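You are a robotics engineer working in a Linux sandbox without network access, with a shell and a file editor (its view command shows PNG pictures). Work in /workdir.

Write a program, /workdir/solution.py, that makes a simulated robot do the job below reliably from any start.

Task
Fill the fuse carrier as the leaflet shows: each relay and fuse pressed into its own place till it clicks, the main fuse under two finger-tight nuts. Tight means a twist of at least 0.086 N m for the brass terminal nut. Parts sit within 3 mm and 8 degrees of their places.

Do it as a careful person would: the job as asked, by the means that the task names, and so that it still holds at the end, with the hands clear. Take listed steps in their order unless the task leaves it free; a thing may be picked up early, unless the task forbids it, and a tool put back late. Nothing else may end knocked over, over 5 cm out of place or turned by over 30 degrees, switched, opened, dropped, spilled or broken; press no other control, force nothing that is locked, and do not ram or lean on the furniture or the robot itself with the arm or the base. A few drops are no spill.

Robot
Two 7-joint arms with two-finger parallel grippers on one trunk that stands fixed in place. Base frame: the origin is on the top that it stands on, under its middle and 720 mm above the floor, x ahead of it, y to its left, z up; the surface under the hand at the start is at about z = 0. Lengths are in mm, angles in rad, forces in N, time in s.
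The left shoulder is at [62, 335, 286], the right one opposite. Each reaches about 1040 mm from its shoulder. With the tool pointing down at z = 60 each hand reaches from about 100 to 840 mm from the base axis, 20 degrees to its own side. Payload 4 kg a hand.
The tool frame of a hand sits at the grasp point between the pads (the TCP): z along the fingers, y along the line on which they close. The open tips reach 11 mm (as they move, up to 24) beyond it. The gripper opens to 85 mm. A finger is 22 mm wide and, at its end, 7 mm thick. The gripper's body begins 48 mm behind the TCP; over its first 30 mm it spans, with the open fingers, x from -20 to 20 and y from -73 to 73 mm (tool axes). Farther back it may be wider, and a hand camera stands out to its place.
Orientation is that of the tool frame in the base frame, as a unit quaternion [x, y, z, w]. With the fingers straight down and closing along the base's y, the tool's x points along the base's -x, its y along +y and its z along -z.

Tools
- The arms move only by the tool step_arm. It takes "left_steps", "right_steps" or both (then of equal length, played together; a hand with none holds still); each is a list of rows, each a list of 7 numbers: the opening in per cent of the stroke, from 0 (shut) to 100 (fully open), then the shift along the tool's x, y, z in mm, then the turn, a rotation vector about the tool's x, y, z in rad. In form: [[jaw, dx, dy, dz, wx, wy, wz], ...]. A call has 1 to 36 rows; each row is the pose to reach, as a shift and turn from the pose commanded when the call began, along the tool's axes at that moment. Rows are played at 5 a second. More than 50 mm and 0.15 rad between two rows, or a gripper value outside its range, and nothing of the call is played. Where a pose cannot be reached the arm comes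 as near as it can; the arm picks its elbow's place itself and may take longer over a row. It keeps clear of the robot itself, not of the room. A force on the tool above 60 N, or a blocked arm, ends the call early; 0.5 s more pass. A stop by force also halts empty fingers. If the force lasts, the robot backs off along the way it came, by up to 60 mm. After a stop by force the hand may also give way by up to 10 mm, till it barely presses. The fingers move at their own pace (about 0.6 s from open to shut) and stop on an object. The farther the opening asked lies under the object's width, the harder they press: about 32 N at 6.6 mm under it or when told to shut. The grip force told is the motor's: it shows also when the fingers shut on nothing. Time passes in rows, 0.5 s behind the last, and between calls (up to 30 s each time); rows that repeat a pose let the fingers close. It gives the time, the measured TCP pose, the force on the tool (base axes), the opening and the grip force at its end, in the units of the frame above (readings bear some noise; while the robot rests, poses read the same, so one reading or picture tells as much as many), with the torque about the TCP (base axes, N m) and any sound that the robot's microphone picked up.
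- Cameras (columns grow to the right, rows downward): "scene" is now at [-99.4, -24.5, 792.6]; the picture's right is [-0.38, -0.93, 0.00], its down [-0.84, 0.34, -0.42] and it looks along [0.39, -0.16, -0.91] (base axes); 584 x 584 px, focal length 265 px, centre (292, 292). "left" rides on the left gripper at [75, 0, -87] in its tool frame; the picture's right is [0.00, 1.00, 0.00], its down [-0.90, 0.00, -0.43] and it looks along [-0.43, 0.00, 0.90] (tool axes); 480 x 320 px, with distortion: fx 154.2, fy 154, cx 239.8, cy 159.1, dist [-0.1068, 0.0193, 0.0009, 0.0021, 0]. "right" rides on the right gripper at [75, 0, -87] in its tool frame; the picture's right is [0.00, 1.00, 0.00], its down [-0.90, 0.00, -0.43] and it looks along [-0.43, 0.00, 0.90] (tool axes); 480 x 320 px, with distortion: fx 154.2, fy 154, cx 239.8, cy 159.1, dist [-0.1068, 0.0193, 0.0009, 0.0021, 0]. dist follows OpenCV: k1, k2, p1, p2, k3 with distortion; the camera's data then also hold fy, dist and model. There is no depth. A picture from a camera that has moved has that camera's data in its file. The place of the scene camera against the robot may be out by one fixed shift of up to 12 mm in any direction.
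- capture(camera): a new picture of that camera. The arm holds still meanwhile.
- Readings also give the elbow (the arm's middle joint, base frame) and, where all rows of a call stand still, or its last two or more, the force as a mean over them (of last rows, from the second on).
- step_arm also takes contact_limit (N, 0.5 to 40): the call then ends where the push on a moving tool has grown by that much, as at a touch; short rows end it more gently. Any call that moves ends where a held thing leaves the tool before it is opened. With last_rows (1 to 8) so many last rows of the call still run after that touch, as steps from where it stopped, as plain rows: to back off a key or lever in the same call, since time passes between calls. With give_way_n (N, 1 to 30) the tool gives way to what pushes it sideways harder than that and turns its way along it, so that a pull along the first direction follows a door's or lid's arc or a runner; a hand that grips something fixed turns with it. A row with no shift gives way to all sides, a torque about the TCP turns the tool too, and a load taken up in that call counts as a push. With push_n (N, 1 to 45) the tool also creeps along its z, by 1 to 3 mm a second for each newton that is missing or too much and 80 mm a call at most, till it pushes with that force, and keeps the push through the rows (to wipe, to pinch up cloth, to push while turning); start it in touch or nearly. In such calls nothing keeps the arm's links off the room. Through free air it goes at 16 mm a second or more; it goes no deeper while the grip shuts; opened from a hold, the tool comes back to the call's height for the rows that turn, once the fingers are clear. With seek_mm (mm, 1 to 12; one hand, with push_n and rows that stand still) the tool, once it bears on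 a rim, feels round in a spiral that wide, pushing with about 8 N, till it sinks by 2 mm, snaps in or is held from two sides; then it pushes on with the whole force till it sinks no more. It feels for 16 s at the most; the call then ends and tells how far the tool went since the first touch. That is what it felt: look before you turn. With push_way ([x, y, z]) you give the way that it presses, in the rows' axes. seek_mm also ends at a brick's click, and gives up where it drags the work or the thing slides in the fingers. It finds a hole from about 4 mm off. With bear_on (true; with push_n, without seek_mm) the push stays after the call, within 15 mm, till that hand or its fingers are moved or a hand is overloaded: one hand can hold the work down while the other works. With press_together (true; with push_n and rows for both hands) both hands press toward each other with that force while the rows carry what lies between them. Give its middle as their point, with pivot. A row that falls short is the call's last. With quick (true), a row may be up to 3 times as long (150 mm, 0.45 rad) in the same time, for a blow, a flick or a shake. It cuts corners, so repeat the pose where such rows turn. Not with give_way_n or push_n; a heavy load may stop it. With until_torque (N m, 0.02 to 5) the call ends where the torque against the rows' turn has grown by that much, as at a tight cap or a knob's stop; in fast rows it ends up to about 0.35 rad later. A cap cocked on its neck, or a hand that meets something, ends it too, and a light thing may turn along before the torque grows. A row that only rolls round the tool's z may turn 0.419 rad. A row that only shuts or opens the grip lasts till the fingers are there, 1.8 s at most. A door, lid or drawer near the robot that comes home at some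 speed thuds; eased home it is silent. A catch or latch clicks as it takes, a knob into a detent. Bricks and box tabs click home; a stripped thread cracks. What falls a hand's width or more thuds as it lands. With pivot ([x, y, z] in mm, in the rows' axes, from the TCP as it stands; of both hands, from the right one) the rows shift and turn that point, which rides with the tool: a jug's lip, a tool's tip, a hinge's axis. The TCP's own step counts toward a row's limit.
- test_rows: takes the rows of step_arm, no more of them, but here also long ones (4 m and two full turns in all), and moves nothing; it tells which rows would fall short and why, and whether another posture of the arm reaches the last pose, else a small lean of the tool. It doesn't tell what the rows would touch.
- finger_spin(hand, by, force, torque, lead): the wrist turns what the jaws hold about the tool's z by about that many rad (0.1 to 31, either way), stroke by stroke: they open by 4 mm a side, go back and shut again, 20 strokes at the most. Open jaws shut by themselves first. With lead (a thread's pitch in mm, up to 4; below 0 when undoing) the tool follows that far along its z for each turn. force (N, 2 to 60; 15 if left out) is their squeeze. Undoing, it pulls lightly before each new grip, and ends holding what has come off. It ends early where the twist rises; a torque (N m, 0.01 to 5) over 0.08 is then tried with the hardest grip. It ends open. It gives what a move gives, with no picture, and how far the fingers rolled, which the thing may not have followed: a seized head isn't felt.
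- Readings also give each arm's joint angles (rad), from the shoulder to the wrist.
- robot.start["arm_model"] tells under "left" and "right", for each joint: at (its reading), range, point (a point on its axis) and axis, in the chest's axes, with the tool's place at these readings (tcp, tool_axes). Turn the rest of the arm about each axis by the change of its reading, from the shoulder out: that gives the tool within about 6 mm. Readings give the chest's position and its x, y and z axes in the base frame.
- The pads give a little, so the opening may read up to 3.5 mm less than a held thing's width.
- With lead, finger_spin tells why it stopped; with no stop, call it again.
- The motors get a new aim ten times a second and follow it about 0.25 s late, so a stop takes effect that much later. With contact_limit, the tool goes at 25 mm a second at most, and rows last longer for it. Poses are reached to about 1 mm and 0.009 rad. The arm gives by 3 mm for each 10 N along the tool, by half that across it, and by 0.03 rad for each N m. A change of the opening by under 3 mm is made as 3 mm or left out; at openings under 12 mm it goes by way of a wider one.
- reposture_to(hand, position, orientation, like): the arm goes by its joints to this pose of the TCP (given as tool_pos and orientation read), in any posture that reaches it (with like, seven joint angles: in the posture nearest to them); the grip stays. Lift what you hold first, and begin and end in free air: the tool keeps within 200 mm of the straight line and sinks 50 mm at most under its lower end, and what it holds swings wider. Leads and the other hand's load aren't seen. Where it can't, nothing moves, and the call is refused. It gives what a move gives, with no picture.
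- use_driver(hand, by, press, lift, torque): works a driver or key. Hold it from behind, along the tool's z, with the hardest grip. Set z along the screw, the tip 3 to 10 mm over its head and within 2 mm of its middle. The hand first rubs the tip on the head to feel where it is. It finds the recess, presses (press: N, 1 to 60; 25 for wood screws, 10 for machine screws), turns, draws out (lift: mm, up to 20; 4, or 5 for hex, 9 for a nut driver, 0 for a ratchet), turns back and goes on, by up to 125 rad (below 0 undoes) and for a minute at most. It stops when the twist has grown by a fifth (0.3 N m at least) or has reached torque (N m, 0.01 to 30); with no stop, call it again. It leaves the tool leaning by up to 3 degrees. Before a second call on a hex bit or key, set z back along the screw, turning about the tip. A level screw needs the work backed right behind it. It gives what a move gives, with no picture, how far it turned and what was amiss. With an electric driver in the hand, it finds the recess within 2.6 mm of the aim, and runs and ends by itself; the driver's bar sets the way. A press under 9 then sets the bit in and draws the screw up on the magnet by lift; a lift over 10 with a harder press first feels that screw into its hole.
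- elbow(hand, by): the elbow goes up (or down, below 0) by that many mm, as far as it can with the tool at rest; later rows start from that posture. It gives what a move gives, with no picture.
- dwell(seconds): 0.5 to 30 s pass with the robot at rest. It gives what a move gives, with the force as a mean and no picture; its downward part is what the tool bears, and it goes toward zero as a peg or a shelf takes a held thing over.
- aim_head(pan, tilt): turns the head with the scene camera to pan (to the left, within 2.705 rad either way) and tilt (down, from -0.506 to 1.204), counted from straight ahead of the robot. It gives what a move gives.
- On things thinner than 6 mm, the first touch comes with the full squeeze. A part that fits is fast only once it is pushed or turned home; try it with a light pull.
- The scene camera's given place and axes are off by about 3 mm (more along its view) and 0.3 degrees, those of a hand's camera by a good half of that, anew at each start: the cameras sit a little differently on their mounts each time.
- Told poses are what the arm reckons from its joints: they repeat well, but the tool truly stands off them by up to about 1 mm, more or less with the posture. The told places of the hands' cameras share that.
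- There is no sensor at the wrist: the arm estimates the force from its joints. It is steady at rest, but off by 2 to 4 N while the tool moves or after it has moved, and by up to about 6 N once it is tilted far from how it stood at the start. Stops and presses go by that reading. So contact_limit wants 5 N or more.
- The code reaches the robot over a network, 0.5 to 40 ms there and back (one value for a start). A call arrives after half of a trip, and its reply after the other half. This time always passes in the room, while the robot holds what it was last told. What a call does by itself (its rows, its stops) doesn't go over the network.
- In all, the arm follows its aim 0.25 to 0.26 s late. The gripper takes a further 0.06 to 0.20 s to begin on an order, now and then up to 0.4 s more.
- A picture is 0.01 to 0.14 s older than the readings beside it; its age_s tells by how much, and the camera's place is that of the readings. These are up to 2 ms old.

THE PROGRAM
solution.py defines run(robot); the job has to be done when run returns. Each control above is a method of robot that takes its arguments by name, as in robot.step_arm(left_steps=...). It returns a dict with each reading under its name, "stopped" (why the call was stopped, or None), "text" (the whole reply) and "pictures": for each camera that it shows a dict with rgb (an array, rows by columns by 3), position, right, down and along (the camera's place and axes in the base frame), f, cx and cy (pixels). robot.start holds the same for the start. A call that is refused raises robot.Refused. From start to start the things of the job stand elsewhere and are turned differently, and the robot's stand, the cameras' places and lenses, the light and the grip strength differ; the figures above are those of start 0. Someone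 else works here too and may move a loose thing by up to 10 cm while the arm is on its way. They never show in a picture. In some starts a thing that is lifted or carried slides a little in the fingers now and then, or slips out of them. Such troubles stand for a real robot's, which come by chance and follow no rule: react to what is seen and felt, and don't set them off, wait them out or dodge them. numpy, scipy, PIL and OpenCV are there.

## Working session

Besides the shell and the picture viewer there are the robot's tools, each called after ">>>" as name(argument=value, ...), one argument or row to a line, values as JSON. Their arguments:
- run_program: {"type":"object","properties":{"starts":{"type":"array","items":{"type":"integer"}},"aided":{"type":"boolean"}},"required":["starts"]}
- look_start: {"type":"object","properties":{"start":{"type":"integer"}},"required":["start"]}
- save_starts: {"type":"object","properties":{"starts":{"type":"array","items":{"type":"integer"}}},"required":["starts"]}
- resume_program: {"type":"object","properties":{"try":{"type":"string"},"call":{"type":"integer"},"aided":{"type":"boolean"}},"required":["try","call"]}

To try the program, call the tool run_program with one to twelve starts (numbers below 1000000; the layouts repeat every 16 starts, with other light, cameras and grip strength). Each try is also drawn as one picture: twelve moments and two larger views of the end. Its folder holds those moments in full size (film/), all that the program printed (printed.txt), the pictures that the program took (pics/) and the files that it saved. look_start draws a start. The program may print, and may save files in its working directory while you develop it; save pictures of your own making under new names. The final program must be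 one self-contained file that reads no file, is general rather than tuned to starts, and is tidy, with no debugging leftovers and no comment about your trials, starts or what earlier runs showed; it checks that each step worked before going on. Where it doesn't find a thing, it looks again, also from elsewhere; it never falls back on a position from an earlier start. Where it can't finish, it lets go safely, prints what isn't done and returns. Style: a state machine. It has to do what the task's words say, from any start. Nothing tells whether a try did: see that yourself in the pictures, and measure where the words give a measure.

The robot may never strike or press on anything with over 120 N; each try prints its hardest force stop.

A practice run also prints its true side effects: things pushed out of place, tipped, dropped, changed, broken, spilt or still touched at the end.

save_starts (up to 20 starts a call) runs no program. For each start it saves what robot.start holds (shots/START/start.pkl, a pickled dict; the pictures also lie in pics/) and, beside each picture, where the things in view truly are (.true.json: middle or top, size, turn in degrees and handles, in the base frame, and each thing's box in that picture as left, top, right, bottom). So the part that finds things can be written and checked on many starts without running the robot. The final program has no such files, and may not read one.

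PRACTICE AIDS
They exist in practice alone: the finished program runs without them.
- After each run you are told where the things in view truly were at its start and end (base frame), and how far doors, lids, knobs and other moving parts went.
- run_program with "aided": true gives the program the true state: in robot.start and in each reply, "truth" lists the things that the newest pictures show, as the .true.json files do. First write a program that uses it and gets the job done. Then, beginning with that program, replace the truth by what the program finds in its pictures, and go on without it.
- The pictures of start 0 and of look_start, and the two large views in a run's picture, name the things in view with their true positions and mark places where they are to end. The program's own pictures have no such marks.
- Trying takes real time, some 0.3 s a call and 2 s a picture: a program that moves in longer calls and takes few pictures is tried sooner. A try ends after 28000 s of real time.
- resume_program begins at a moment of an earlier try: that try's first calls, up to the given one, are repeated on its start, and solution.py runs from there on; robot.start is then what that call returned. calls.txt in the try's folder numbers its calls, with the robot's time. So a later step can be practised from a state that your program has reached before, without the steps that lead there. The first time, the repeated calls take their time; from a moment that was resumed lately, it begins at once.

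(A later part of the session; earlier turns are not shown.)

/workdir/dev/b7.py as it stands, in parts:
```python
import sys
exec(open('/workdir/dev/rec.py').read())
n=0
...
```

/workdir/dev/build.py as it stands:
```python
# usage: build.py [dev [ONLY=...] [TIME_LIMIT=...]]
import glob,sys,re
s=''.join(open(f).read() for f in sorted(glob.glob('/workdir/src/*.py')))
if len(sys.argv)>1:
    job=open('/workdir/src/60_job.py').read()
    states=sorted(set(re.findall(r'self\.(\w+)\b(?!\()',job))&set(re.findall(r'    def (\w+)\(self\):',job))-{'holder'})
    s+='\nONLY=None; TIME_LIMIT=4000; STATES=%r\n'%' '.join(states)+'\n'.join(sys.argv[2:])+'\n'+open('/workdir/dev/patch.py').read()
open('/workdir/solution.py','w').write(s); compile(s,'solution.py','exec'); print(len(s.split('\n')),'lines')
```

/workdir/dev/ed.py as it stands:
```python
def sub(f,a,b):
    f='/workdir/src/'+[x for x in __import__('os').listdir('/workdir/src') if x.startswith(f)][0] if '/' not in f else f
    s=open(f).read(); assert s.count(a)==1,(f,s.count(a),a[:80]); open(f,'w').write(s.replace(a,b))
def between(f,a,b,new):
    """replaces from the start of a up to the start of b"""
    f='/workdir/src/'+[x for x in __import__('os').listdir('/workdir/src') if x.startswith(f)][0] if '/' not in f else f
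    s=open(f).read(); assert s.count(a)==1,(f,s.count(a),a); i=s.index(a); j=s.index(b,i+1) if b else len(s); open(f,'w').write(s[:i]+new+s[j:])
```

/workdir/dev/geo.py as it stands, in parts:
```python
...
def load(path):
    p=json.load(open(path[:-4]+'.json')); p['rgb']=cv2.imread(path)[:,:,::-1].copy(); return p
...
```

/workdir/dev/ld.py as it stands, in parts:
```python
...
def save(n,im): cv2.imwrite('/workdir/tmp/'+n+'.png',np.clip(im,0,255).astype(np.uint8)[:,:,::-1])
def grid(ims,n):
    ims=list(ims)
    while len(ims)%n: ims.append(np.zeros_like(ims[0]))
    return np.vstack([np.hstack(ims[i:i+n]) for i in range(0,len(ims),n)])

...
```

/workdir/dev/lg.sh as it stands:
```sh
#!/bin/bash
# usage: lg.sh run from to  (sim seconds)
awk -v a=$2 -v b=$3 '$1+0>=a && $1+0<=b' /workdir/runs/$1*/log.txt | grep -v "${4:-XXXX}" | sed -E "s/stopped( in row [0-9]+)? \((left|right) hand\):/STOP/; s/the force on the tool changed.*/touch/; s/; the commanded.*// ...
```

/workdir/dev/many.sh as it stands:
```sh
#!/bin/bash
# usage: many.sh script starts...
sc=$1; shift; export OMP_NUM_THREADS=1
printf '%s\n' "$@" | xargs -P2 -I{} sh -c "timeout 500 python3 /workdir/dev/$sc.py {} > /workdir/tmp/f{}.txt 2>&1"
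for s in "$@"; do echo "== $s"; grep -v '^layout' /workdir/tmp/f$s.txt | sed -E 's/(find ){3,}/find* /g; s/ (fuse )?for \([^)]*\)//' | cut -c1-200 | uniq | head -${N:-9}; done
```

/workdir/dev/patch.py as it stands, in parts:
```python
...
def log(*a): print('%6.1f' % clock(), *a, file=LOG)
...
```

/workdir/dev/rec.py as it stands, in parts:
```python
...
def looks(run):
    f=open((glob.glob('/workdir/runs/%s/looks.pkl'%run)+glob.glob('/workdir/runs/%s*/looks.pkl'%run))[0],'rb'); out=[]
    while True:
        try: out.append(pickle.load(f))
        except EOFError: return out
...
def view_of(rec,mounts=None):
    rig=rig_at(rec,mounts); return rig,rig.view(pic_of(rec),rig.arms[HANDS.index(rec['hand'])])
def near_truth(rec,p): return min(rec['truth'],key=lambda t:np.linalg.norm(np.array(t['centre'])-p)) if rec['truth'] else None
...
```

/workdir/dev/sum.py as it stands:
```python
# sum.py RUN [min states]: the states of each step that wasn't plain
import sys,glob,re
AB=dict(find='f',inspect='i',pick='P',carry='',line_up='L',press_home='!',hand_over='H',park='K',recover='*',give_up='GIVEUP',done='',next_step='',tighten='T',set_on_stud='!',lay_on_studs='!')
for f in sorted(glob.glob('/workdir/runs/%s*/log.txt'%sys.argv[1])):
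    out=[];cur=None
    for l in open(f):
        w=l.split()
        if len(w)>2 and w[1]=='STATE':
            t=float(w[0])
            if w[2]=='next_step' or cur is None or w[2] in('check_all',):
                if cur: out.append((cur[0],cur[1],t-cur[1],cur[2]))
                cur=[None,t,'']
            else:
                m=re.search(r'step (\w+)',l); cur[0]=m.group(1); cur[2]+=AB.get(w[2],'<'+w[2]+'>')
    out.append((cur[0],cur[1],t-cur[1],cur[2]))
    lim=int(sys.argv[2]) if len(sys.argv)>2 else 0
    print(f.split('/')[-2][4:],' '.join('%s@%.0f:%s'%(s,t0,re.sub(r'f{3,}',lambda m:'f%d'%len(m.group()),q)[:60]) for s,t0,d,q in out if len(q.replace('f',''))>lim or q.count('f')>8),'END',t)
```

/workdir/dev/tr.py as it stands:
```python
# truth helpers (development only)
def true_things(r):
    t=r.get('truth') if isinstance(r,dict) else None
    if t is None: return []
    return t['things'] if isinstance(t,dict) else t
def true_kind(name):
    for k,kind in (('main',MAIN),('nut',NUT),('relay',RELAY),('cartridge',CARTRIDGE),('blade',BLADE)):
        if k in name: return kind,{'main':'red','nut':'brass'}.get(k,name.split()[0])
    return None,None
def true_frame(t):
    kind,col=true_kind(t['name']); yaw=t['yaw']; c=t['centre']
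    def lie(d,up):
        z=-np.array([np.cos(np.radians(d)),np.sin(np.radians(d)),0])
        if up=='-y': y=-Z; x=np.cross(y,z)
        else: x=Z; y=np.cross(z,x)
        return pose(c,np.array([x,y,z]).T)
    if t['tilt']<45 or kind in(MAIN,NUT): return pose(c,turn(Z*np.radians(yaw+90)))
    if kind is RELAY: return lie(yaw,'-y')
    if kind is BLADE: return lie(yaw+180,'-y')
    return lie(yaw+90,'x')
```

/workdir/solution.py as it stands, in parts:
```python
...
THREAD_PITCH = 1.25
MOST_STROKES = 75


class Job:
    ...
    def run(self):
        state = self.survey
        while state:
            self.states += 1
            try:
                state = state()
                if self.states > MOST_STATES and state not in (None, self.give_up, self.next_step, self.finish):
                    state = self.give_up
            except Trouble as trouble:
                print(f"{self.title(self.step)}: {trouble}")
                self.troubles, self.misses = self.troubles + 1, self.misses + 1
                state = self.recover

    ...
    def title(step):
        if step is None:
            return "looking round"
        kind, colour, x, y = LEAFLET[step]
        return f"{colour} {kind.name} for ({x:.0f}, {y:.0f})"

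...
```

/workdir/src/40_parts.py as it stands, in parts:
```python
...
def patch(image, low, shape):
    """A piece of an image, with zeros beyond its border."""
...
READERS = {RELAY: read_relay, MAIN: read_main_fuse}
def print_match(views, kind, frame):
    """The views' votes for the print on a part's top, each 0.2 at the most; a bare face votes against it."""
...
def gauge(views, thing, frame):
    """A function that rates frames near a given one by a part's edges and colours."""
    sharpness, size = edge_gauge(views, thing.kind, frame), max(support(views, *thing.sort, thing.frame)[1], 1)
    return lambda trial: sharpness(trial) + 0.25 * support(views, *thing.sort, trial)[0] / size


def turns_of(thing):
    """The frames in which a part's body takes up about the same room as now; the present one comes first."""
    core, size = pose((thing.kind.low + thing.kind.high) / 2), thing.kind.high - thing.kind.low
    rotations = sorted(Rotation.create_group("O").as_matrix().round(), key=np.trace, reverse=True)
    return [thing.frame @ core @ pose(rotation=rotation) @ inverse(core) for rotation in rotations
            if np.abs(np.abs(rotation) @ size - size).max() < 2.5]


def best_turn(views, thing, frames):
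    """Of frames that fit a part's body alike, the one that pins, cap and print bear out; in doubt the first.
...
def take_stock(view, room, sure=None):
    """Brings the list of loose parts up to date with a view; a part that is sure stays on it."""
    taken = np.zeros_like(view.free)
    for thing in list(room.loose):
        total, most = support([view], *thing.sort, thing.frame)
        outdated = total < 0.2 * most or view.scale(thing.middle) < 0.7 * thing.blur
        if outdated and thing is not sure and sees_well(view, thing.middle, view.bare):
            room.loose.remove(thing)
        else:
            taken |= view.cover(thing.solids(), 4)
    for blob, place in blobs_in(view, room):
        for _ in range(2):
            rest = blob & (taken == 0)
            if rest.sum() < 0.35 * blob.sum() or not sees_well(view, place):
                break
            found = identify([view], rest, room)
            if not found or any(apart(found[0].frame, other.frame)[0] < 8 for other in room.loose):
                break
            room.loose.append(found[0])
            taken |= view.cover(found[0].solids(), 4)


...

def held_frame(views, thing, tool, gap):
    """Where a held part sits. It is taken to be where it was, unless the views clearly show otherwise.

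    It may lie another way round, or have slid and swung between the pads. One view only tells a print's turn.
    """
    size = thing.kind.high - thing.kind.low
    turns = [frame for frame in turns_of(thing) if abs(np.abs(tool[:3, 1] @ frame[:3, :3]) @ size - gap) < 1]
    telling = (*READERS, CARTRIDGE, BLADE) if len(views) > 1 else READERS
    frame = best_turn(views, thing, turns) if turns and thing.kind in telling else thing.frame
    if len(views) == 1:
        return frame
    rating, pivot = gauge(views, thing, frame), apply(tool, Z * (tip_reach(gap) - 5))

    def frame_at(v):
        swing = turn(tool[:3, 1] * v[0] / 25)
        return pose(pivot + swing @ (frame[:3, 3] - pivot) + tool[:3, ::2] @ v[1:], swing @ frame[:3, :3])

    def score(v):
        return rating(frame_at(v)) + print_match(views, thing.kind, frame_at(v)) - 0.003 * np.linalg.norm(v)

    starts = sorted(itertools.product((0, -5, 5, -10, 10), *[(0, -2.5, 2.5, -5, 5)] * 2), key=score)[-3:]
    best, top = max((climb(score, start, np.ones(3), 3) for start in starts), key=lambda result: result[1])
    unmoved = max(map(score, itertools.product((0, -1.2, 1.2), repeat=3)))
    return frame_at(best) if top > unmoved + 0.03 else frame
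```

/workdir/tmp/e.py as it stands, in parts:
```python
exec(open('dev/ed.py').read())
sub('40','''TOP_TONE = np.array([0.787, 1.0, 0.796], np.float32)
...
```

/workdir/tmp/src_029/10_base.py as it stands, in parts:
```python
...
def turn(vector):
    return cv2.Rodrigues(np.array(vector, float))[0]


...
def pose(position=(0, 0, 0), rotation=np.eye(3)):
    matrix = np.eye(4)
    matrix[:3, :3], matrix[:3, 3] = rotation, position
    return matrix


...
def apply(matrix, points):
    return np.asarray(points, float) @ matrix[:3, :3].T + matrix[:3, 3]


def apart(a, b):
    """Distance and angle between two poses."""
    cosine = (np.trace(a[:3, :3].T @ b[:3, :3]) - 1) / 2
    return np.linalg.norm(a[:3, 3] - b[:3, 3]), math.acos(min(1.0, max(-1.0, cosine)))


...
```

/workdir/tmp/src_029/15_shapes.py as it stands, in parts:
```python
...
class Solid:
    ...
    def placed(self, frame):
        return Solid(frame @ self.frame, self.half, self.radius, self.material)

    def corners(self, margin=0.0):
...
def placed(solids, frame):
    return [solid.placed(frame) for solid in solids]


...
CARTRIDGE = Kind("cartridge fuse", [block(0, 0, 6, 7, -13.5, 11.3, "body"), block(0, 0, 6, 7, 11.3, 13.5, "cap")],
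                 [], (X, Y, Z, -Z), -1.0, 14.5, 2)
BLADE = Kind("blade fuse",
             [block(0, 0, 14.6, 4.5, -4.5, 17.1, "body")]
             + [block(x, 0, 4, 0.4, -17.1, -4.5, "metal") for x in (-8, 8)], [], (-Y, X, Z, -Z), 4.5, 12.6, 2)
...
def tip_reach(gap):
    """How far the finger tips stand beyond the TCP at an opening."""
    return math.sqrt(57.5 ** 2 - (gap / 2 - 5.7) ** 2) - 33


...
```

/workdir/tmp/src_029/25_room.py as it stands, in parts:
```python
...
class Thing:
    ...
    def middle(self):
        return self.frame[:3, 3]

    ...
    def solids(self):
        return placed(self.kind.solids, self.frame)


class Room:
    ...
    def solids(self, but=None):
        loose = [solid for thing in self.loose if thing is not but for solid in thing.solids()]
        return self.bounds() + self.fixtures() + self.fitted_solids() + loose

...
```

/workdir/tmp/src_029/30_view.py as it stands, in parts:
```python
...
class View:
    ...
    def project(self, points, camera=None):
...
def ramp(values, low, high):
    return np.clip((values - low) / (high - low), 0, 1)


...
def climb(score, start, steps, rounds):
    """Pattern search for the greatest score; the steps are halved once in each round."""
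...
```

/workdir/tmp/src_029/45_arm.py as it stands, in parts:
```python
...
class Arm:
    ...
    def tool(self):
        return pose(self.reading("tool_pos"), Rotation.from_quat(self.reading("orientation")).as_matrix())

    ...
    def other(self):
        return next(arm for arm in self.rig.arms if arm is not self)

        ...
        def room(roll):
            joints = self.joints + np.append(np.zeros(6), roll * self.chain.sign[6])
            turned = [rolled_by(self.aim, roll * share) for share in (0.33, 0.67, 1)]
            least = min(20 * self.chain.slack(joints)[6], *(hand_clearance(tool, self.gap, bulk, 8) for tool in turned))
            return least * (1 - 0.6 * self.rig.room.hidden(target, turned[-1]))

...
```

```bash
cd /workdir && W=215 dev/lg.sh 029_start192 805 847 | cut -c1-190; grep "look" runs/029_start192/log.txt | awk '$1>805 && $1<895'; sed -n 1,40p dev/rec.py
```

```text
 805.6 #423 R l 0 [604.5 372. 177. ] gap 34.0 F [0.3 0.1 1.9] j7 1.72 span 0.27 off 0.02 dt 1.4
 810.5 #424 R r 0 [458.7 91.8 327.2] gap 38.8 F [0.5 -0.2 -0.1] j7 0.14 span 1.30 off 0.01 dt 4.9
 812.5 #425 R r 0 [362.6 159. 100.2] gap 38.8 F [0.9 0.5 1.7] j7 0.50 span 0.49 off 0.02 dt 2.0
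 814.2 #426 s r 3 [362.5 158.7 100.7] gap 85.2 F [0.5 0.3 1.4] j7 0.50
 814.2 #427 look 51 right
 816.6 #428 s r 9 [362.7 158.9 100.9] gap 85.2 F [0.4 1. 1.7] j7 -0.10
 816.6 #429 look 52 right
 816.6 examine blue relay [360.9 163.9 14. ] -> blue relay m0.95 at [361. 164.5 14. ] z[0.36, -0.93, 0.0] | err [-1. -0.5 0. ] yaw 109.0 tilt 90
 816.6 STATE pick step 6 cpu 42
 818.8 #430 s r 2 [362.6 158.7 100.5] gap 42.4 F [0.4 1. 1.7] j7 -0.10
 820.6 #431 R r 0 [372.7 192.7 132.8] gap 42.4 F [-0.3 0.3 -0.1] j7 0.29 span 0.40 off 0.02 dt 1.8
 822.1 #432 R r 0 [363.6 159.6 101. ] gap 42.4 F [-0.1 1.9 1.3] j7 0.55 span 0.26 off 0.00 dt 1.5
 825.6 #433 s r 13 cl8 [363. 159.1 30.4] gap 42.4 F [0.3 -0.1 1.6] j7 0.52
 827.1 #434 s r 3 [363.1 159.2 30.6] gap 28.4 F [0.1 0.1 1.5] j7 0.52
 828.7 #435 s r 5 cl12 [363.2 159.2 46.2] gap 28.4 F [0.3 0.2 -0.4] j7 0.53
 830.0 #436 s r 4 [363.6 159.3 100.6] gap 28.0 F [-1. 0.6 0. ] j7 0.56
 830.0 STATE carry step 6 right cpu 42
 830.0 grasp w 28.0 tip [-0. 7.3 5.7] z [-0.0, 1.0, 0.0] y [-1.0, -0.0, -0.0] False
 830.0 STATE hand_over step 6 right cpu 42
 833.0 #437 R r 0 [326.7 133.8 94.3] gap 28.0 F [-0.3 1.1 -0.5] j7 0.27 span 0.70 off 0.00 dt 3.0
 841.4 #438 R r 0 [289.9 126.9 131.3] gap 28.0 F [1.3 -0.7 0.7] j7 -0.61 span 1.60 off 0.02 dt 8.4
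 842.5 #439 s l 2 [604.4 371.1 176.7] gap 42.0 F [1.2 -1.1 0.8] j7 1.72
 846.4 #440 R l 0 [338. 171.2 190.2] gap 42.0 F [1.8 -1. 3.9] j7 2.81 span 1.09 off 0.03 dt 3.9
 846.4 #441 look 53 right
 846.4 #442 look 54 left
 846.4 grip moved [-5.6 0. -5.5] turned [69.2 69.3 -69.4] blue relay m0.95 at [287. 137.3 128.8] z[-0.25, 0.94, -0.22] | err [7. -13.7 7.8] yaw -69.0 tilt 47 WRONG x[0.6, 0.33, 0.73]
 846.4 STATE carry step 6 right cpu 43
 846.4 grasp w 28.0 tip [0.1 -0. 12.8] z [0.0, -0.0, 1.0] y [-0.0, -1.0, -0.0] False
 846.4 STATE hand_over step 6 right cpu 43
 814.2     #427 look 51 right
 816.6     #429 look 52 right
 846.4     #441 look 53 right
 846.4     #442 look 54 left
 868.4     #454 look 55 right
 868.4     #455 look 56 left
 891.1     #463 look 57 right
 891.1     #464 look 58 left
# rebuilds recorded looks
exec(open('/workdir/dev/ld.py').read())
KINDS={k.name:k for k in (MAIN,NUT,RELAY,CARTRIDGE,BLADE)}
def looks(run):
    f=open((glob.glob('/workdir/runs/%s/looks.pkl'%run)+glob.glob('/workdir/runs/%s*/looks.pkl'%run))[0],'rb'); out=[]
    while True:
        try: out.append(pickle.load(f))
        except EOFError: return out
def thing_of(p):
    if not p: return None
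    t=Thing(KINDS[p[0]],p[1],p[2].copy(),p[3]); t.blur,t.examined=p[4:6]; return t
def pic_of(rec): return {**rec['picture'],'rgb':cv2.imdecode(rec['picture']['rgb'],-1)}
def rig_at(rec,mounts=None):
    rig=Rig(FR(rec['readings'])); room=rig.room
    room.bench,room.carrier,room.leaflet,room.rack,loose,fitted=rec['room']
    room.loose=[thing_of(p) for p in loose]; room.fitted={s:Thing(*LEAFLET[s][:2],room.place(s)) for s in fitted}
    for i,(a,(m,tc,load,grip)) in enumerate(zip(rig.arms,rec['arms'])): a.mount_error,a.top_colour,a.load,a.grip=m if mounts is None else mounts[i],tc,thing_of(load),grip
    return rig
def view_of(rec,mounts=None):
    rig=rig_at(rec,mounts); return rig,rig.view(pic_of(rec),rig.arms[HANDS.index(rec['hand'])])
def near_truth(rec,p): return min(rec['truth'],key=lambda t:np.linalg.norm(np.array(t['centre'])-p)) if rec['truth'] else None
def recalibrated(L):
    mounts=[]; fits=[]
    for k in (0,3):
        views=[view_of(r,[np.eye(4)]*2)[1] for r in L[k:k+3]]; c=L[k]['room'][1]
        s=[openings_in(v,c,30) for v in views]
        c,m=fit_carrier(views,s,c,(20,20,0.7,0.002,0.002,0.1),(2,2,3,0.005,0.005,0.005)); mounts.append(m); fits.append((c,views,s))
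    return mounts,fits
```

```bash
cd /workdir && cat > dev/c2.py <<'E'
# usage: c2.py run look  -> the pair of held views, with candidate turns and their rates
import sys
exec(open('/workdir/dev/rec.py').read())
L=looks(sys.argv[1]); n=int(sys.argv[2]); ims=[]; views=[]
for k in (n,n+1):
    rig,v=view_of(L[k]); views.append(v)
arm=next(a for a in rig.arms if a.load); th=arm.load
for v in views:
    c=v.project(th.middle).round().astype(int); R=50
    im=np.clip(255*(v.rgb/255)**0.7,0,255).astype(np.uint8)
    crop=patch(im,c-R,(2*R,2*R)).astype(np.uint8); crop=cv2.resize(crop,None,fx=4,fy=4,interpolation=cv2.INTER_CUBIC); ims.append(crop.copy())
    for s in th.solids()+placed(th.kind.marks,th.frame):
        for p in v.project(s.corners()): cv2.circle(crop,tuple(((p-c+R+.5)*4).round().astype(int).tolist()),2,(255,255,0),-1)
    ims.append(crop)
save('a',grid(ims,2))
size=th.kind.high-th.kind.low; tool=arm.tool
turns=[f for f in turns_of(th) if abs(np.abs(tool[:3,1]@f[:3,:3])@size-arm.gap)<1]
rows=[(print_match(views,th.kind,f),gauge(views,th,f)(f),i,f) for i,f in enumerate(turns)]
for pm,g,i,f in sorted(rows,key=lambda r:-r[0]-r[1])[:6]+[rows[0]]: print(i,'print %.3f'%pm,[round(float(print_match([v],th.kind,f)),3) for v in views],'gauge %.3f'%g,f[:3,2].round(2).tolist(),f[:3,0].round(2).tolist())
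print(near_truth(L[n],th.middle))
E
python3 dev/c2.py 029_start192 53 | cut -c1-300
```

```text
8 print 0.000 [0.0, 0.0] gauge 0.380 [-0.25, 0.94, -0.22] [0.6, 0.33, 0.73]
7 print 0.000 [0.0, 0.0] gauge 0.368 [-0.25, 0.94, -0.22] [-0.6, -0.33, -0.73]
4 print 0.000 [0.0, 0.0] gauge 0.363 [-0.25, 0.94, -0.22] [0.76, 0.04, -0.65]
12 print 0.000 [0.0, 0.0] gauge 0.360 [-0.25, 0.94, -0.22] [-0.76, -0.04, 0.65]
13 print -0.120 [-0.12, 0.0] gauge 0.441 [0.25, -0.94, 0.22] [-0.76, -0.04, 0.65]
5 print -0.120 [-0.12, 0.0] gauge 0.436 [0.25, -0.94, 0.22] [0.6, 0.33, 0.73]
0 print -0.120 [0.0, -0.12] gauge 0.412 [0.6, 0.33, 0.73] [0.76, 0.04, -0.65]
{'name': 'blue relay', 'centre': [280.0, 151.0, 121.0], 'size': [28.0, 28.0, 37.0], 'yaw': -69.0, 'tilt': 47, 'foot_top_z': [95.0, 148.0]}
```

View /workdir/tmp/a.png

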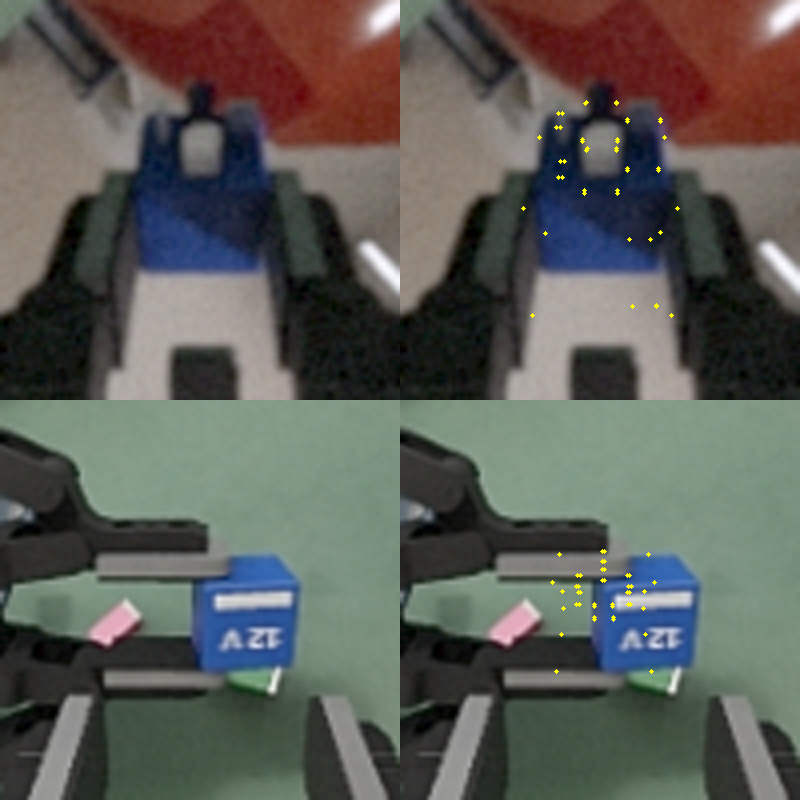

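```bash
cd /workdir && cat dev/ld.py | head -20; cat > dev/c3.py <<'E'
# usage: c3.py part nparts RUNS...  -> evaluates variants of held_frame on all hand-over pairs; results to tmp/c3_part.pkl
import sys,time
exec(open('/workdir/dev/rec.py').read())
exec(open('/workdir/dev/c3v.py').read())
part,nparts=int(sys.argv[1]),int(sys.argv[2])
runs=[d.split('/')[-1] for p in sys.argv[3:] for d in sorted(glob.glob('/workdir/runs/%s*'%p)) if glob.glob(d+'/looks.pkl')][part::nparts]
out=[]
for run in runs:
    L=looks(run); i=0; k=0
    while i<len(L)-1:
        if L[i]['state']!='hand_over' or L[i+1]['state']!='hand_over': i+=1; k=0; continue
        views=[]
        for r in L[i:i+2]:
            rig,v=view_of(r); views.append(v)
        arm=next((a for a in rig.arms if a.load),None)
        if arm:
            th=arm.load; tr=[t for r in L[i:i+2] for t in r['truth'] if np.linalg.norm(np.array(t['centre'])-th.middle)<35 and th.kind.name.split()[0] in t['name']]
            if tr:
                res={'prior':th.frame.copy()}
                for name,f in VARIANTS.items():
                    t0=time.process_time(); res[name]=f(views,th,arm.tool,arm.gap); res['t_'+name]=time.process_time()-t0
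                out.append(dict(run=run,n=i,k=k%2,name=th.name,truth=tr[0],res=res,tool=arm.tool))
        i+=2; k+=1
pickle.dump(out,open('/workdir/tmp/c3_%d.pkl'%part,'wb')); print(len(out))
E
cat > dev/c3v.py <<'E'
def slid(views, thing, frame, tool, gap, reach):
    rating, pivot = gauge(views, thing, frame), apply(tool, Z * (tip_reach(gap) - 5))
    def frame_at(v):
        swing = turn(tool[:3, 1] * v[0] / 25)
        return pose(pivot + swing @ (frame[:3, 3] - pivot) + tool[:3, ::2] @ v[1:], swing @ frame[:3, :3])
    def score(v):
        return rating(frame_at(v)) + print_match(views, thing.kind, frame_at(v)) - 0.003 * np.linalg.norm(v)
    starts = sorted(itertools.product((0, -5, 5, -10, 10), *reach), key=score)[-3:]
    best, top = max((climb(score, start, np.ones(3), 3) for start in starts), key=lambda result: result[1])
    unmoved = max(map(score, itertools.product((0, -1.2, 1.2), repeat=3)))
    return (frame_at(best), top - 0.03) if top > unmoved + 0.03 else (frame, unmoved)
WIDE=[(0,-2.5,2.5,-5,5,-8,8),(0,-2.5,2.5,-5,5,8,11,14)]
def both(views, thing, tool, gap):
    size = thing.kind.high - thing.kind.low
    turns = [frame for frame in turns_of(thing) if abs(np.abs(tool[:3, 1] @ frame[:3, :3]) @ size - gap) < 1]
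    telling = (*READERS, CARTRIDGE, BLADE)
    frame = best_turn(views, thing, turns) if turns and thing.kind in telling else thing.frame
    a=slid(views,thing,frame,tool,gap,WIDE)
    if apart(frame,thing.frame)[1]>0.1:
        b=slid(views,thing,thing.frame,tool,gap,WIDE)
        if b[1]+0.02>a[1]: return b[0]
    return a[0]
VARIANTS={'old':held_frame,'both':both}
E
(python3 dev/c3.py 0 2 027 029 & python3 dev/c3.py 1 2 027 029; wait) 2>&1 | tail -5
```

```text
import glob,pickle,time,json
def src(*pre): return ''.join(open(f).read() for f in sorted(glob.glob('/workdir/src/*.py')) if not pre or f.split('/')[-1][:2] in pre)
exec(compile(src(),'/workdir/tmp/all.py','exec')); open('/workdir/tmp/all.py','w').write(src())
np.set_printoptions(precision=1,suppress=True,linewidth=190)
def save(n,im): cv2.imwrite('/workdir/tmp/'+n+'.png',np.clip(im,0,255).astype(np.uint8)[:,:,::-1])
def grid(ims,n):
    ims=list(ims)
    while len(ims)%n: ims.append(np.zeros_like(ims[0]))
    return np.vstack([np.hstack(ims[i:i+n]) for i in range(0,len(ims),n)])

exec(open('/workdir/dev/tr.py').read())
def start_of(s): return pickle.load(open(f'/workdir/shots/{s}/start.pkl','rb'))
def truth_of(s,cam): return json.load(open(f'/workdir/shots/{s}/pics/000_{cam}.true.json'))['things']
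class FR:
    def __init__(s,st): s.start=st
def rig_of(s):
    st=start_of(s); rig=Rig(FR(st)); v=rig.view(st['pictures']['scene']); room=rig.room
    room.bench=find_bench(v); room.carrier=find_carrier(v,room.bench)
    room.leaflet=find_leaflet(v,room); room.rack=find_rack([v],room.carrier); return rig,st
def tinted(v,room):
335
336
```

```bash
cd /workdir && cat > dev/c4.py <<'E'
import pickle,numpy as np,sys
D=[r for i in (0,1) for r in pickle.load(open('/workdir/tmp/c3_%d.pkl'%i,'rb'))]
names=[k for k in D[0]['res'] if not k.startswith('t_')]
def err(r,n):
    f=r['res'][n]; t=r['truth']; tilt=np.degrees(np.arccos(np.clip(f[2,2],-1,1)))
    dt=abs(tilt-t.get('tilt',0))
    if 'nut' in r['name']: dt=min(dt,abs(180-tilt-t.get('tilt',0)))
    return np.linalg.norm(f[:3,3]-t['centre']),dt
for n in names:
    e=np.array([err(r,n) for r in D]); print(n,'pos mean %.2f >3: %d >5: %d'%(e[:,0].mean(),(e[:,0]>3).sum(),(e[:,0]>5).sum()),'tilt>4: %d >7: %d >15: %d'%tuple((e[:,1]>x).sum() for x in (4,7,15)),'cpu %.2f'%np.mean([r['res'].get('t_'+n,0) for r in D]))
for r in D:
    es=[err(r,n) for n in names]
    if max(e[0] for e in es[1:])>3.5 or max(e[1] for e in es[1:])>4.5: print(r['run'],r['n'],r['k'],r['name'],' | '.join('%.1f %.0f'%e for e in es))
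E
python3 dev/c4.py
```

```text
prior pos mean 1.17 >3: 22 >5: 7 tilt>4: 5 >7: 4 >15: 4 cpu 0.00
old pos mean 1.11 >3: 16 >5: 3 tilt>4: 4 >7: 4 >15: 3 cpu 0.32
both pos mean 1.08 >3: 15 >5: 2 tilt>4: 3 >7: 3 >15: 2 cpu 0.48
029_start192 53 0 blue relay 10.9 4 | 17.2 56 | 0.4 1
029_start192 55 1 blue relay 16.9 71 | 9.6 83 | 10.0 82
029_start192 57 0 blue relay 9.8 61 | 5.2 39 | 5.2 39
029_start194 47 0 pink cartridge fuse 0.5 0 | 3.7 1 | 3.7 1
029_start194 49 1 pink cartridge fuse 4.5 1 | 4.5 1 | 4.5 1
029_start205 49 1 blue relay 1.2 0 | 2.6 8 | 2.6 8
027_start70 112 1 green cartridge fuse 3.9 1 | 3.9 1 | 3.9 1
027_start82 41 0 black relay 3.5 1 | 3.5 1 | 3.5 1
027_start82 50 1 blue relay 0.7 1 | 4.9 0 | 4.9 0
```

```bash
cd /workdir && python3 - <<'E'
s=open('dev/c3v.py').read()
s=s.replace("    return (frame_at(best), top - 0.03) if","    GAIN.append((top-unmoved,best))\n    return (frame_at(best), top - 0.03) if")
s="GAIN=[]\n"+s.replace("VARIANTS={'old':held_frame,'both':both}","def gain(views,thing,tool,gap):\n    GAIN.clear(); f=both(views,thing,tool,gap); return f,GAIN[-1]\nVARIANTS={'gain':gain}")
open('dev/c3v.py','w').write(s)
E
(python3 dev/c3.py 0 2 027 029 & python3 dev/c3.py 1 2 027 029; wait) 2>&1 | tail -5; python3 - <<'E'
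import pickle,numpy as np
np.set_printoptions(precision=1,suppress=True)
D=[r for i in (0,1) for r in pickle.load(open('/workdir/tmp/c3_%d.pkl'%i,'rb'))]
def err(r,f):
    t=r['truth']; tilt=np.degrees(np.arccos(np.clip(f[2,2],-1,1))); return np.linalg.norm(f[:3,3]-t['centre']),abs(tilt-t.get('tilt',0))
for r in sorted(D,key=lambda r:-r['res']['gain'][1][0])[:48]:
    f,(g,b)=r['res']['gain']; print(r['run'][:3]+r['run'][9:],r['n'],r['name'][:14],'gain %.3f'%g,b,'%.1f %.0f'%err(r,r['res']['prior']),'-> %.1f %.0f'%err(r,f))
E
```

```text
335
336
029192 53 blue relay gain 0.518 [ 3.2  0.5 11.5] 10.9 4 -> 0.4 1
029193 120 green blade fu gain 0.201 [-16.5  -2.2  -1.2] 7.6 38 -> 2.5 0
02782 27 black relay gain 0.167 [-0.8 -1.5  5. ] 5.1 2 -> 0.8 0
02780 47 black relay gain 0.161 [-0.5 -0.5  3.5] 3.5 1 -> 0.6 0
029206 71 pink cartridge gain 0.129 [0.5 2.5 2.5] 4.0 1 -> 1.3 0
02780 40 grey relay gain 0.125 [ 0.8 -1.   4.5] 3.8 0 -> 1.4 1
029192 105 red blade fuse gain 0.124 [3.8 0.8 4. ] 5.8 6 -> 1.4 1
02785 102 red blade fuse gain 0.089 [-2.  -2.5 -1.5] 2.5 2 -> 1.7 2
029192 89 green blade fu gain 0.088 [ 0.5 -3.5  0. ] 2.9 1 -> 1.2 1
029192 39 grey relay gain 0.083 [-0.5  0.   2.5] 3.3 1 -> 1.0 0
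02759 40 black relay gain 0.077 [ 1.2 -1.5  3.5] 4.5 2 -> 0.8 0
029192 55 blue relay gain 0.065 [ 5.2 -2.5 13.5] 16.9 71 -> 10.0 82
027136 33 black relay gain 0.060 [-2.   0.   3.2] 3.0 1 -> 1.3 3
02751 49 pink cartridge gain 0.049 [ 0.   2.5 -0.2] 1.9 0 -> 1.1 0
02782 34 grey relay gain 0.048 [-0.8  0.5  2.5] 3.6 3 -> 1.2 2
029194 47 pink cartridge gain 0.048 [-0.8 -3.   2. ] 0.5 0 -> 3.7 1
029201 33 grey relay gain 0.047 [-1.   1.5  1.8] 2.4 0 -> 0.5 2
029192 141 green blade fu gain 0.047 [ 1.2 -3.5  0. ] 1.9 2 -> 1.4 1
029192 137 green blade fu gain 0.043 [-2.8 -1.   3. ] 2.3 4 -> 1.8 3
029193 126 green blade fu gain 0.041 [-3.2 -1.   1.5] 0.8 0 -> 3.0 0
029205 49 blue relay gain 0.037 [ 3.5  1.  -1.5] 1.2 0 -> 2.6 8
029204 125 yellow blade f gain 0.036 [-2.5  3.   1. ] 2.5 3 -> 1.1 2
02771 59 grey relay gain 0.034 [-0.2 -2.   0. ] 1.2 0 -> 0.9 1
02782 50 blue relay gain 0.033 [-1.   1.5 -5. ] 0.7 1 -> 4.9 0
02770 110 green cartridg gain 0.032 [-1.  -5.5  0. ] 2.6 0 -> 3.2 2
02780 118 orange blade f gain 0.032 [ 1.2 -4.   1.8] 2.4 2 -> 1.6 0
02771 112 yellow blade f gain 0.031 [ 2.  -3.2  1.5] 2.1 2 -> 0.7 0
02785 98 red blade fuse gain 0.031 [1. 0. 3.] 1.6 0 -> 3.0 2
029201 59 pink cartridge gain 0.030 [ 0.2  0.  -3. ] 1.5 1 -> 1.5 1
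02782 70 green cartridg gain 0.029 [ 0.  -0.2 -2.2] 1.4 1 -> 1.4 1
02771 42 grey relay gain 0.028 [-0.2 -0.5  0.5] 0.3 0 -> 0.3 0
02776 63 green cartridg gain 0.028 [-1.2  1.  -3. ] 2.1 0 -> 2.1 0
029198 70 green cartridg gain 0.026 [ 0.2 -3.   1.5] 1.9 0 -> 1.9 0
027136 42 blue relay gain 0.025 [ 0.5 -0.5 -0.5] 0.3 0 -> 0.3 0
02780 77 green cartridg gain 0.024 [-1.5  1.2 -2.2] 1.3 0 -> 1.3 0
029201 57 pink cartridge gain 0.024 [0.5 2.  1.2] 1.6 1 -> 1.6 1
02784 31 grey relay gain 0.024 [ 0.5 -0.5 -0.2] 0.4 0 -> 0.4 0
029199 59 green cartridg gain 0.024 [-0.2  0.2 -2.2] 1.6 0 -> 1.6 0
029199 57 green cartridg gain 0.023 [-0.5 -3.2  1.5] 1.7 0 -> 1.7 0
02776 29 grey relay gain 0.023 [0.  0.  0.5] 0.8 0 -> 0.8 0
02780 63 pink cartridge gain 0.023 [ 2.2 -1.8 -2. ] 0.6 1 -> 0.6 1
02770 82 grey relay gain 0.023 [ 0.5 -4.   5. ] 1.4 0 -> 1.4 0
02759 127 green blade fu gain 0.023 [-4.2  0.2 -1.5] 2.3 0 -> 2.3 0
027136 57 pink cartridge gain 0.022 [ 0.   0.2 -0.8] 0.4 1 -> 0.4 1
029206 45 grey relay gain 0.022 [ 2.  -0.2 -1. ] 0.4 0 -> 0.4 0
02780 42 grey relay gain 0.021 [-0.8 -2.8  2. ] 1.6 1 -> 1.6 1
02779 42 black relay gain 0.021 [-0.8  0.8  0. ] 2.3 0 -> 2.3 0
02779 35 grey relay gain 0.021 [ 0.2 -2.5  3. ] 0.6 1 -> 0.6 1
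```

```bash
cd /workdir && python3 - <<'E'
exec(open('dev/ed.py').read())
between('40','def held_frame(views',None,'''def slid_frame(views, thing, frame, tool, gap):
    """A held part's frame after it may have slid and swung between the pads, with its rating.

    The weaker the signs of that are, the less of it is believed.
    """
    rating, pivot = gauge(views, thing, frame), apply(tool, Z * (tip_reach(gap) - 5))

    def frame_at(v):
        swing = turn(tool[:3, 1] * v[0] / 25)
        return pose(pivot + swing @ (frame[:3, 3] - pivot) + tool[:3, ::2] @ v[1:], swing @ frame[:3, :3])

    def score(v):
        return rating(frame_at(v)) + print_match(views, thing.kind, frame_at(v)) - 0.003 * np.linalg.norm(v)

    starts = itertools.product((0, -5, 5, -10, 10), (0, -2.5, 2.5, -5, 5, -8, 8), (0, -2.5, 2.5, -5, 5, 8, 11, 14))
    best, top = max((climb(score, start, np.ones(3), 3) for start in sorted(starts, key=score)[-3:]),
                    key=lambda result: result[1])
    unmoved = max(map(score, itertools.product((0, -1.2, 1.2), repeat=3)))
    return frame_at(best * ramp(top - unmoved, 0.025, 0.06)), max(top - 0.03, unmoved)


def held_frame(views, thing, tool, gap):
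    """Where a held part sits. It is taken to be where it was, unless the views clearly show otherwise.

    It may lie another way round, or have slid. One view only tells a print's turn.
    """
    size = thing.kind.high - thing.kind.low
    turns = [frame for frame in turns_of(thing) if abs(np.abs(tool[:3, 1] @ frame[:3, :3]) @ size - gap) < 1]
    telling = (*READERS, CARTRIDGE, BLADE) if len(views) > 1 else READERS
    turned = best_turn(views, thing, turns) if turns and thing.kind in telling else thing.frame
    if len(views) == 1:
        return turned
    frame, rate = slid_frame(views, thing, thing.frame, tool, gap)
    if apart(turned, thing.frame)[1] < 0.1:
        return frame
    turned, turned_rate = slid_frame(views, thing, turned, tool, gap)
    return turned if turned_rate > rate + 0.02 else frame


''')
sub('40','''            if not found or any(apart(found[0].frame, other.frame)[0] < 8 for other in room.loose):''',
'''            if not found or any(math.dist(found[0].middle[:2], other.middle[:2]) < 8 for other in room.loose):''')
E
echo "VARIANTS={'new':held_frame}" > dev/c3v.py; (python3 dev/c3.py 0 2 027 029 & python3 dev/c3.py 1 2 027 029; wait) 2>&1 | tail -5; python3 dev/c4.py; python3 dev/b7.py held 028 2>&1 | tail -30 | cut -c1-150
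```

```text
335
336
prior pos mean 1.17 >3: 22 >5: 7 tilt>4: 5 >7: 4 >15: 4 cpu 0.00
new pos mean 1.07 >3: 10 >5: 2 tilt>4: 2 >7: 2 >15: 2 cpu 0.51
029_start192 55 1 blue relay 16.9 71 | 10.0 82
029_start192 57 0 blue relay 9.8 61 | 5.2 39
029_start194 49 1 pink cartridge fuse 4.5 1 | 4.5 1
027_start70 112 1 green cartridge fuse 3.9 1 | 3.9 1
027_start82 41 0 black relay 3.5 1 | 3.5 1
028_start0 54 -1.56 -0.12 -1.0 3.1 179
028_start9 18 -1.62 -0.12 -1.0 3.1 180
6
```

```bash
cd /workdir && sed -n 66,90p dev/patch.py | cut -c1-220; cat dev/tumble.py; python3 dev/sum.py 029 | tail -40 | cut -c1-190
```

```text
    return c, m
def wrap_state(name):
    f = getattr(Job, name)
    def g(self):
        G.state = name; h = self.holder
        log('STATE', name, self.title(self.step) if name in ('find', 'done', 'give_up') else '', 'step', self.step, h.hand if h else '', 'cpu %.0f' % time.process_time())
        if name == 'line_up' or name == 'carry': log('  grasp w %.1f' % self.grasp.width, 'tip', apply(inverse(h.grip), Z * tip_reach(self.grasp.width)), 'z', inverse(h.grip)[:3, 2].round(2).tolist(), 'y', inverse(h.grip
        if clock() > TIME_LIMIT and name not in ('report', 'finish'): return self.report
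        try: return f(self)
        except Trouble as e: log('TROUBLE', e); raise
    setattr(Job, name, g)
for _n in STATES.split(): wrap_state(_n)
def run(robot):
    G.job = Job(robot)
    if ONLY: G.job.to_do = list(ONLY); G.job.rounds = 5
    try: G.job.run()
    except Exception: log(traceback.format_exc()); print(traceback.format_exc()[-600:])
    log('END cpu %.0f' % time.process_time(), 'rss', __import__('resource').getrusage(0).ru_maxrss // 1000)


# ---- test: tumble the main fuse and the first nut
OVER = pose(rotation=turn(X * math.pi))
class T: done = {}; mode = None
_pick, _carry, _ex2 = Job.pick, Job.carry, examine
def pick(self):
    if T.mode is None: T.mode = int(abs(self.rig.robot.start['pictures']['scene']['rgb'].astype(int).sum())) % 2; log('MODE', T.mode)
    if self.step not in T.done and (T.mode + self.step) % 2 == 0:
        T.done[self.step] = 'flip'; self.thing.frame = self.thing.frame @ OVER; self.first = None
    return _pick(self)
def carry(self):
    arm = self.holder
    if T.done.get(self.step) == 'flip':
        if self.first is None: self.first = arm
        if arm is self.first: return _carry(self)
        T.done[self.step] = 'over'; self.grasp = Grasp(inverse(arm.grip), arm.gap, margin=0.05)
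        self.lay_down(self.planner.parking(arm, self.grasp)); self.room.loose.remove(self.thing); self.search.miss(self.thing.middle, 3); log('TUMBLED flip', self.thing.middle)
        self.room.tumbled = True
        return self.find
    if self.step not in T.done:
        T.done[self.step] = 'over'; self.grasp = Grasp(inverse(arm.grip), arm.gap, margin=0.05)
        m = self.planner.parking(arm, self.grasp); best = None; bulk = Bulk(self.room.solids())
        for yaw in np.arange(12) * math.pi / 6:
            for lean in (1.5, -1.5):
                tool = pose((*m.frame[:2, 3], 75), turn(Z * yaw) @ DOWN @ spins(lean, 1))
                st = hand_clearance(tool, 40, bulk, 9) > 8 and arm.station([tool, moved(tool, Z * 60)], bulk)
                if st and (not best or st.cost() < best.cost()): best = st
        arm.travel(best); arm.retreat = [best.poses[1]]; arm.let_go(50); self.search.miss(self.thing.middle, 3); log('TUMBLED drop', self.thing.middle)
        self.room.tumbled = True
        return self.find
    return _carry(self)
def examine(views, thing, room):
    t = _ex2(views, thing, room); n = t and nearest_truth(t.middle)
    if USE_TRUTH and n and t.kind in (MAIN, NUT) and n['tilt'] > 150 and t.frame[2, 2] > 0.7: t.frame = t.frame @ OVER; log('TRUTH FLIP')
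    return t
Job.pick, Job.carry = pick, carry
Job.tighten = lambda self: self.done
start192 None@0:<calibrate> 0@45:fiPL! 1@90:fiPL!T 2@308:fifififfif3iPL!T 3@568:fiPHL! 4@650:fiiPHL! 5@732:fiPHL! 6@801:fiPHH*HKiPHL! 7@985:fiPHL! 8@1051:fiPHL! 9@1114:fiPHL! 10@1183:fiPHL! 
start193 None@0:<calibrate> 0@45:fiPL! 1@92:fiPL!T 2@315:fiPL!T 3@534:fiPHL! 4@613:fiiPHL! 5@703:fiPHL! 6@779:fiPHL! 7@848:fiPHL! 8@913:fiPHL! 9@981:fiPHL! 10@1051:fiP*fiPHL! 11@1159:fiPHL! 
start194 None@0:<calibrate> 0@42:fiPL! 1@88:fiPL!T 2@300:fiPL!T 3@504:fiPHL! 4@580:fiPHL! 5@664:fiPHL! 6@738:fiPHL! 7@818:fiPHL! 8@911:fiPKiPHL! 9@1022:fiPHL! 10@1087:fiPKiPHL! 11@1208:fiPHL
start195 None@0:<calibrate> 0@42:fiPL! 1@95:fiPL!T 2@307:fiPL!T 3@515:fiPHL! 4@590:fifiPHL! 5@673:fiPHL! 6@747:fiPHL! 7@819:fiPHL! 8@904:fiPKiPHL! 9@1022:fiPHL! 10@1093:fiPHL! 11@1172:fiPHL!
start197 None@0:<calibrate> 0@43:fifif3iPL! 1@115:fiPL!T 2@316:fiPL!T 3@534:fiPHL! 4@617:fiPKiPHL! 5@732:ffiPHL! 6@815:fiPHL! 7@889:fiPHL! 8@957:fiPHL! 9@1028:fiPHL! 10@1097:fiPHL! 11@1164:f
start198 None@0:<calibrate> 0@42:fiPL! 1@90:fiPL!T 2@303:fififififfiffiPL!T 3@539:fiPHL! 4@611:fifiiPHL! 5@725:fiPHL! 6@796:fiPHL! 7@881:fiPHL! 8@954:fiPHL! 9@1023:fiPKiPHL! 10@1115:fiPHL! 1
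start199 None@0:<calibrate> 0@42:fiffiPL! 1@105:fiPL!T 2@313:fiPL!T 3@516:fiPHL! 4@585:fiPHL! 5@663:fiPHL! 6@742:fiPHL! 7@822:fiPHL! 8@904:fiPHL! 9@981:fiPHL! 10@1051:fiPHL! 11@1112:fiPHL! 1
start201 None@0:<calibrate> 0@42:fiffiPL! 1@99:fiPL!T 2@309:fififiPL!T 3@546:fiPHL! 4@619:fiPHL! 5@680:fiPHL! 6@739:fiPHL! 7@812:fiPK*ffiPHL! 8@928:fiPHL! 9@996:fiPHL! 10@1063:fiPHL! 11@1134
start202 None@0:<calibrate> 0@45:ffififfif3iPL! 1@136:fiPL!T 2@349:fiPL!T 3@557:fiPHL! 4@628:fiPHL! 5@700:fiPHL! 6@779:fiPHL! 7@850:fiPHL! 8@922:fiPHL! 9@1002:fiPHL! 10@1070:fiPHL! 11@1138:f
start204 None@0:<calibrate> 0@43:fiffiPL! 1@107:fiPL!T 2@328:fiPL!T 3@530:fiPHL! 4@604:fiPHL! 5@678:fiPKiPHL! 6@786:fiPKiPHL! 7@903:fiPHL! 8@983:fiPHL*fififfiPHL! 9@1139:fiPKiPHL! 10@1259:fi
start205 None@0:<calibrate> 0@41:fififfiPL! 1@122:fiPL!T 2@323:fiPL!T 3@522:fiPHL! 4@598:fiPHL! 5@675:fiPHHL! 6@775:fiPHL!*L!*KiPL! 7@931:fiPHL! 8@1000:fiPHL! 9@1057:fiPHL! 10@1129:fiPHL! 11
start206 None@0:<calibrate> 0@41:fiPL! 1@85:fiPL!T 2@291:fififififfiPL*fif3iPL!T 3@565:fiPHL! 4@638:fiiPHL! 5@711:fiPKiPHL! 6@811:fiPH*fiffiPHL! 7@923:fiPHL! 8@993:fiPHL! 9@1051:fiPHL! 10@11
```

```bash
cd /workdir && python3 - <<'E'
exec(open('dev/ed.py').read())
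sub('60','''MOST_STROKES = 75
''','''MOST_STROKES = 75
MISHAPS = (Trouble, ValueError, IndexError, ArithmeticError, cv2.error)     # an odd picture may upset the sums, too
''')
sub('60','''            except Trouble as trouble:
                print(f"{self.title(self.step)}: {trouble}")''','''            except MISHAPS as mishap:
                print(f"{self.title(self.step)}: {mishap}")''')
sub('/workdir/dev/patch.py',"        except Trouble as e: log('TROUBLE', e); raise\n","        except Trouble as e: log('TROUBLE', e); raise\n        except Exception: log('BUG', traceback.format_exc()); print('BUG', traceback.format_exc()[-500:]); raise\n")
E
python3 dev/build.py && python3 dev/lint.py && N=14 dev/many.sh fake 3 9 2>&1 | grep -v "find inspect" | tail -8 | cut -c1-160; python3 dev/build.py; cp solution.py tmp/solution_030.py; cp -r src tmp/src_030; md5sum solution.py
```

```text
2707 lines
undefined FIRST_JOINT 335
max line 120
== 3
  !! left step links -2.5 step 0 at [263.6  17.5  93.6]
  !! left repo links -5.2 step 1 at [264.   17.5 155.2]
The carrier is filled.
  sim 1875 cpu 86 283
== 9
The carrier is filled.
  sim 1795 cpu 86 285
2707 lines
b7dc7331a3b45f8f22dc84cbdcda03ed  solution.py
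```

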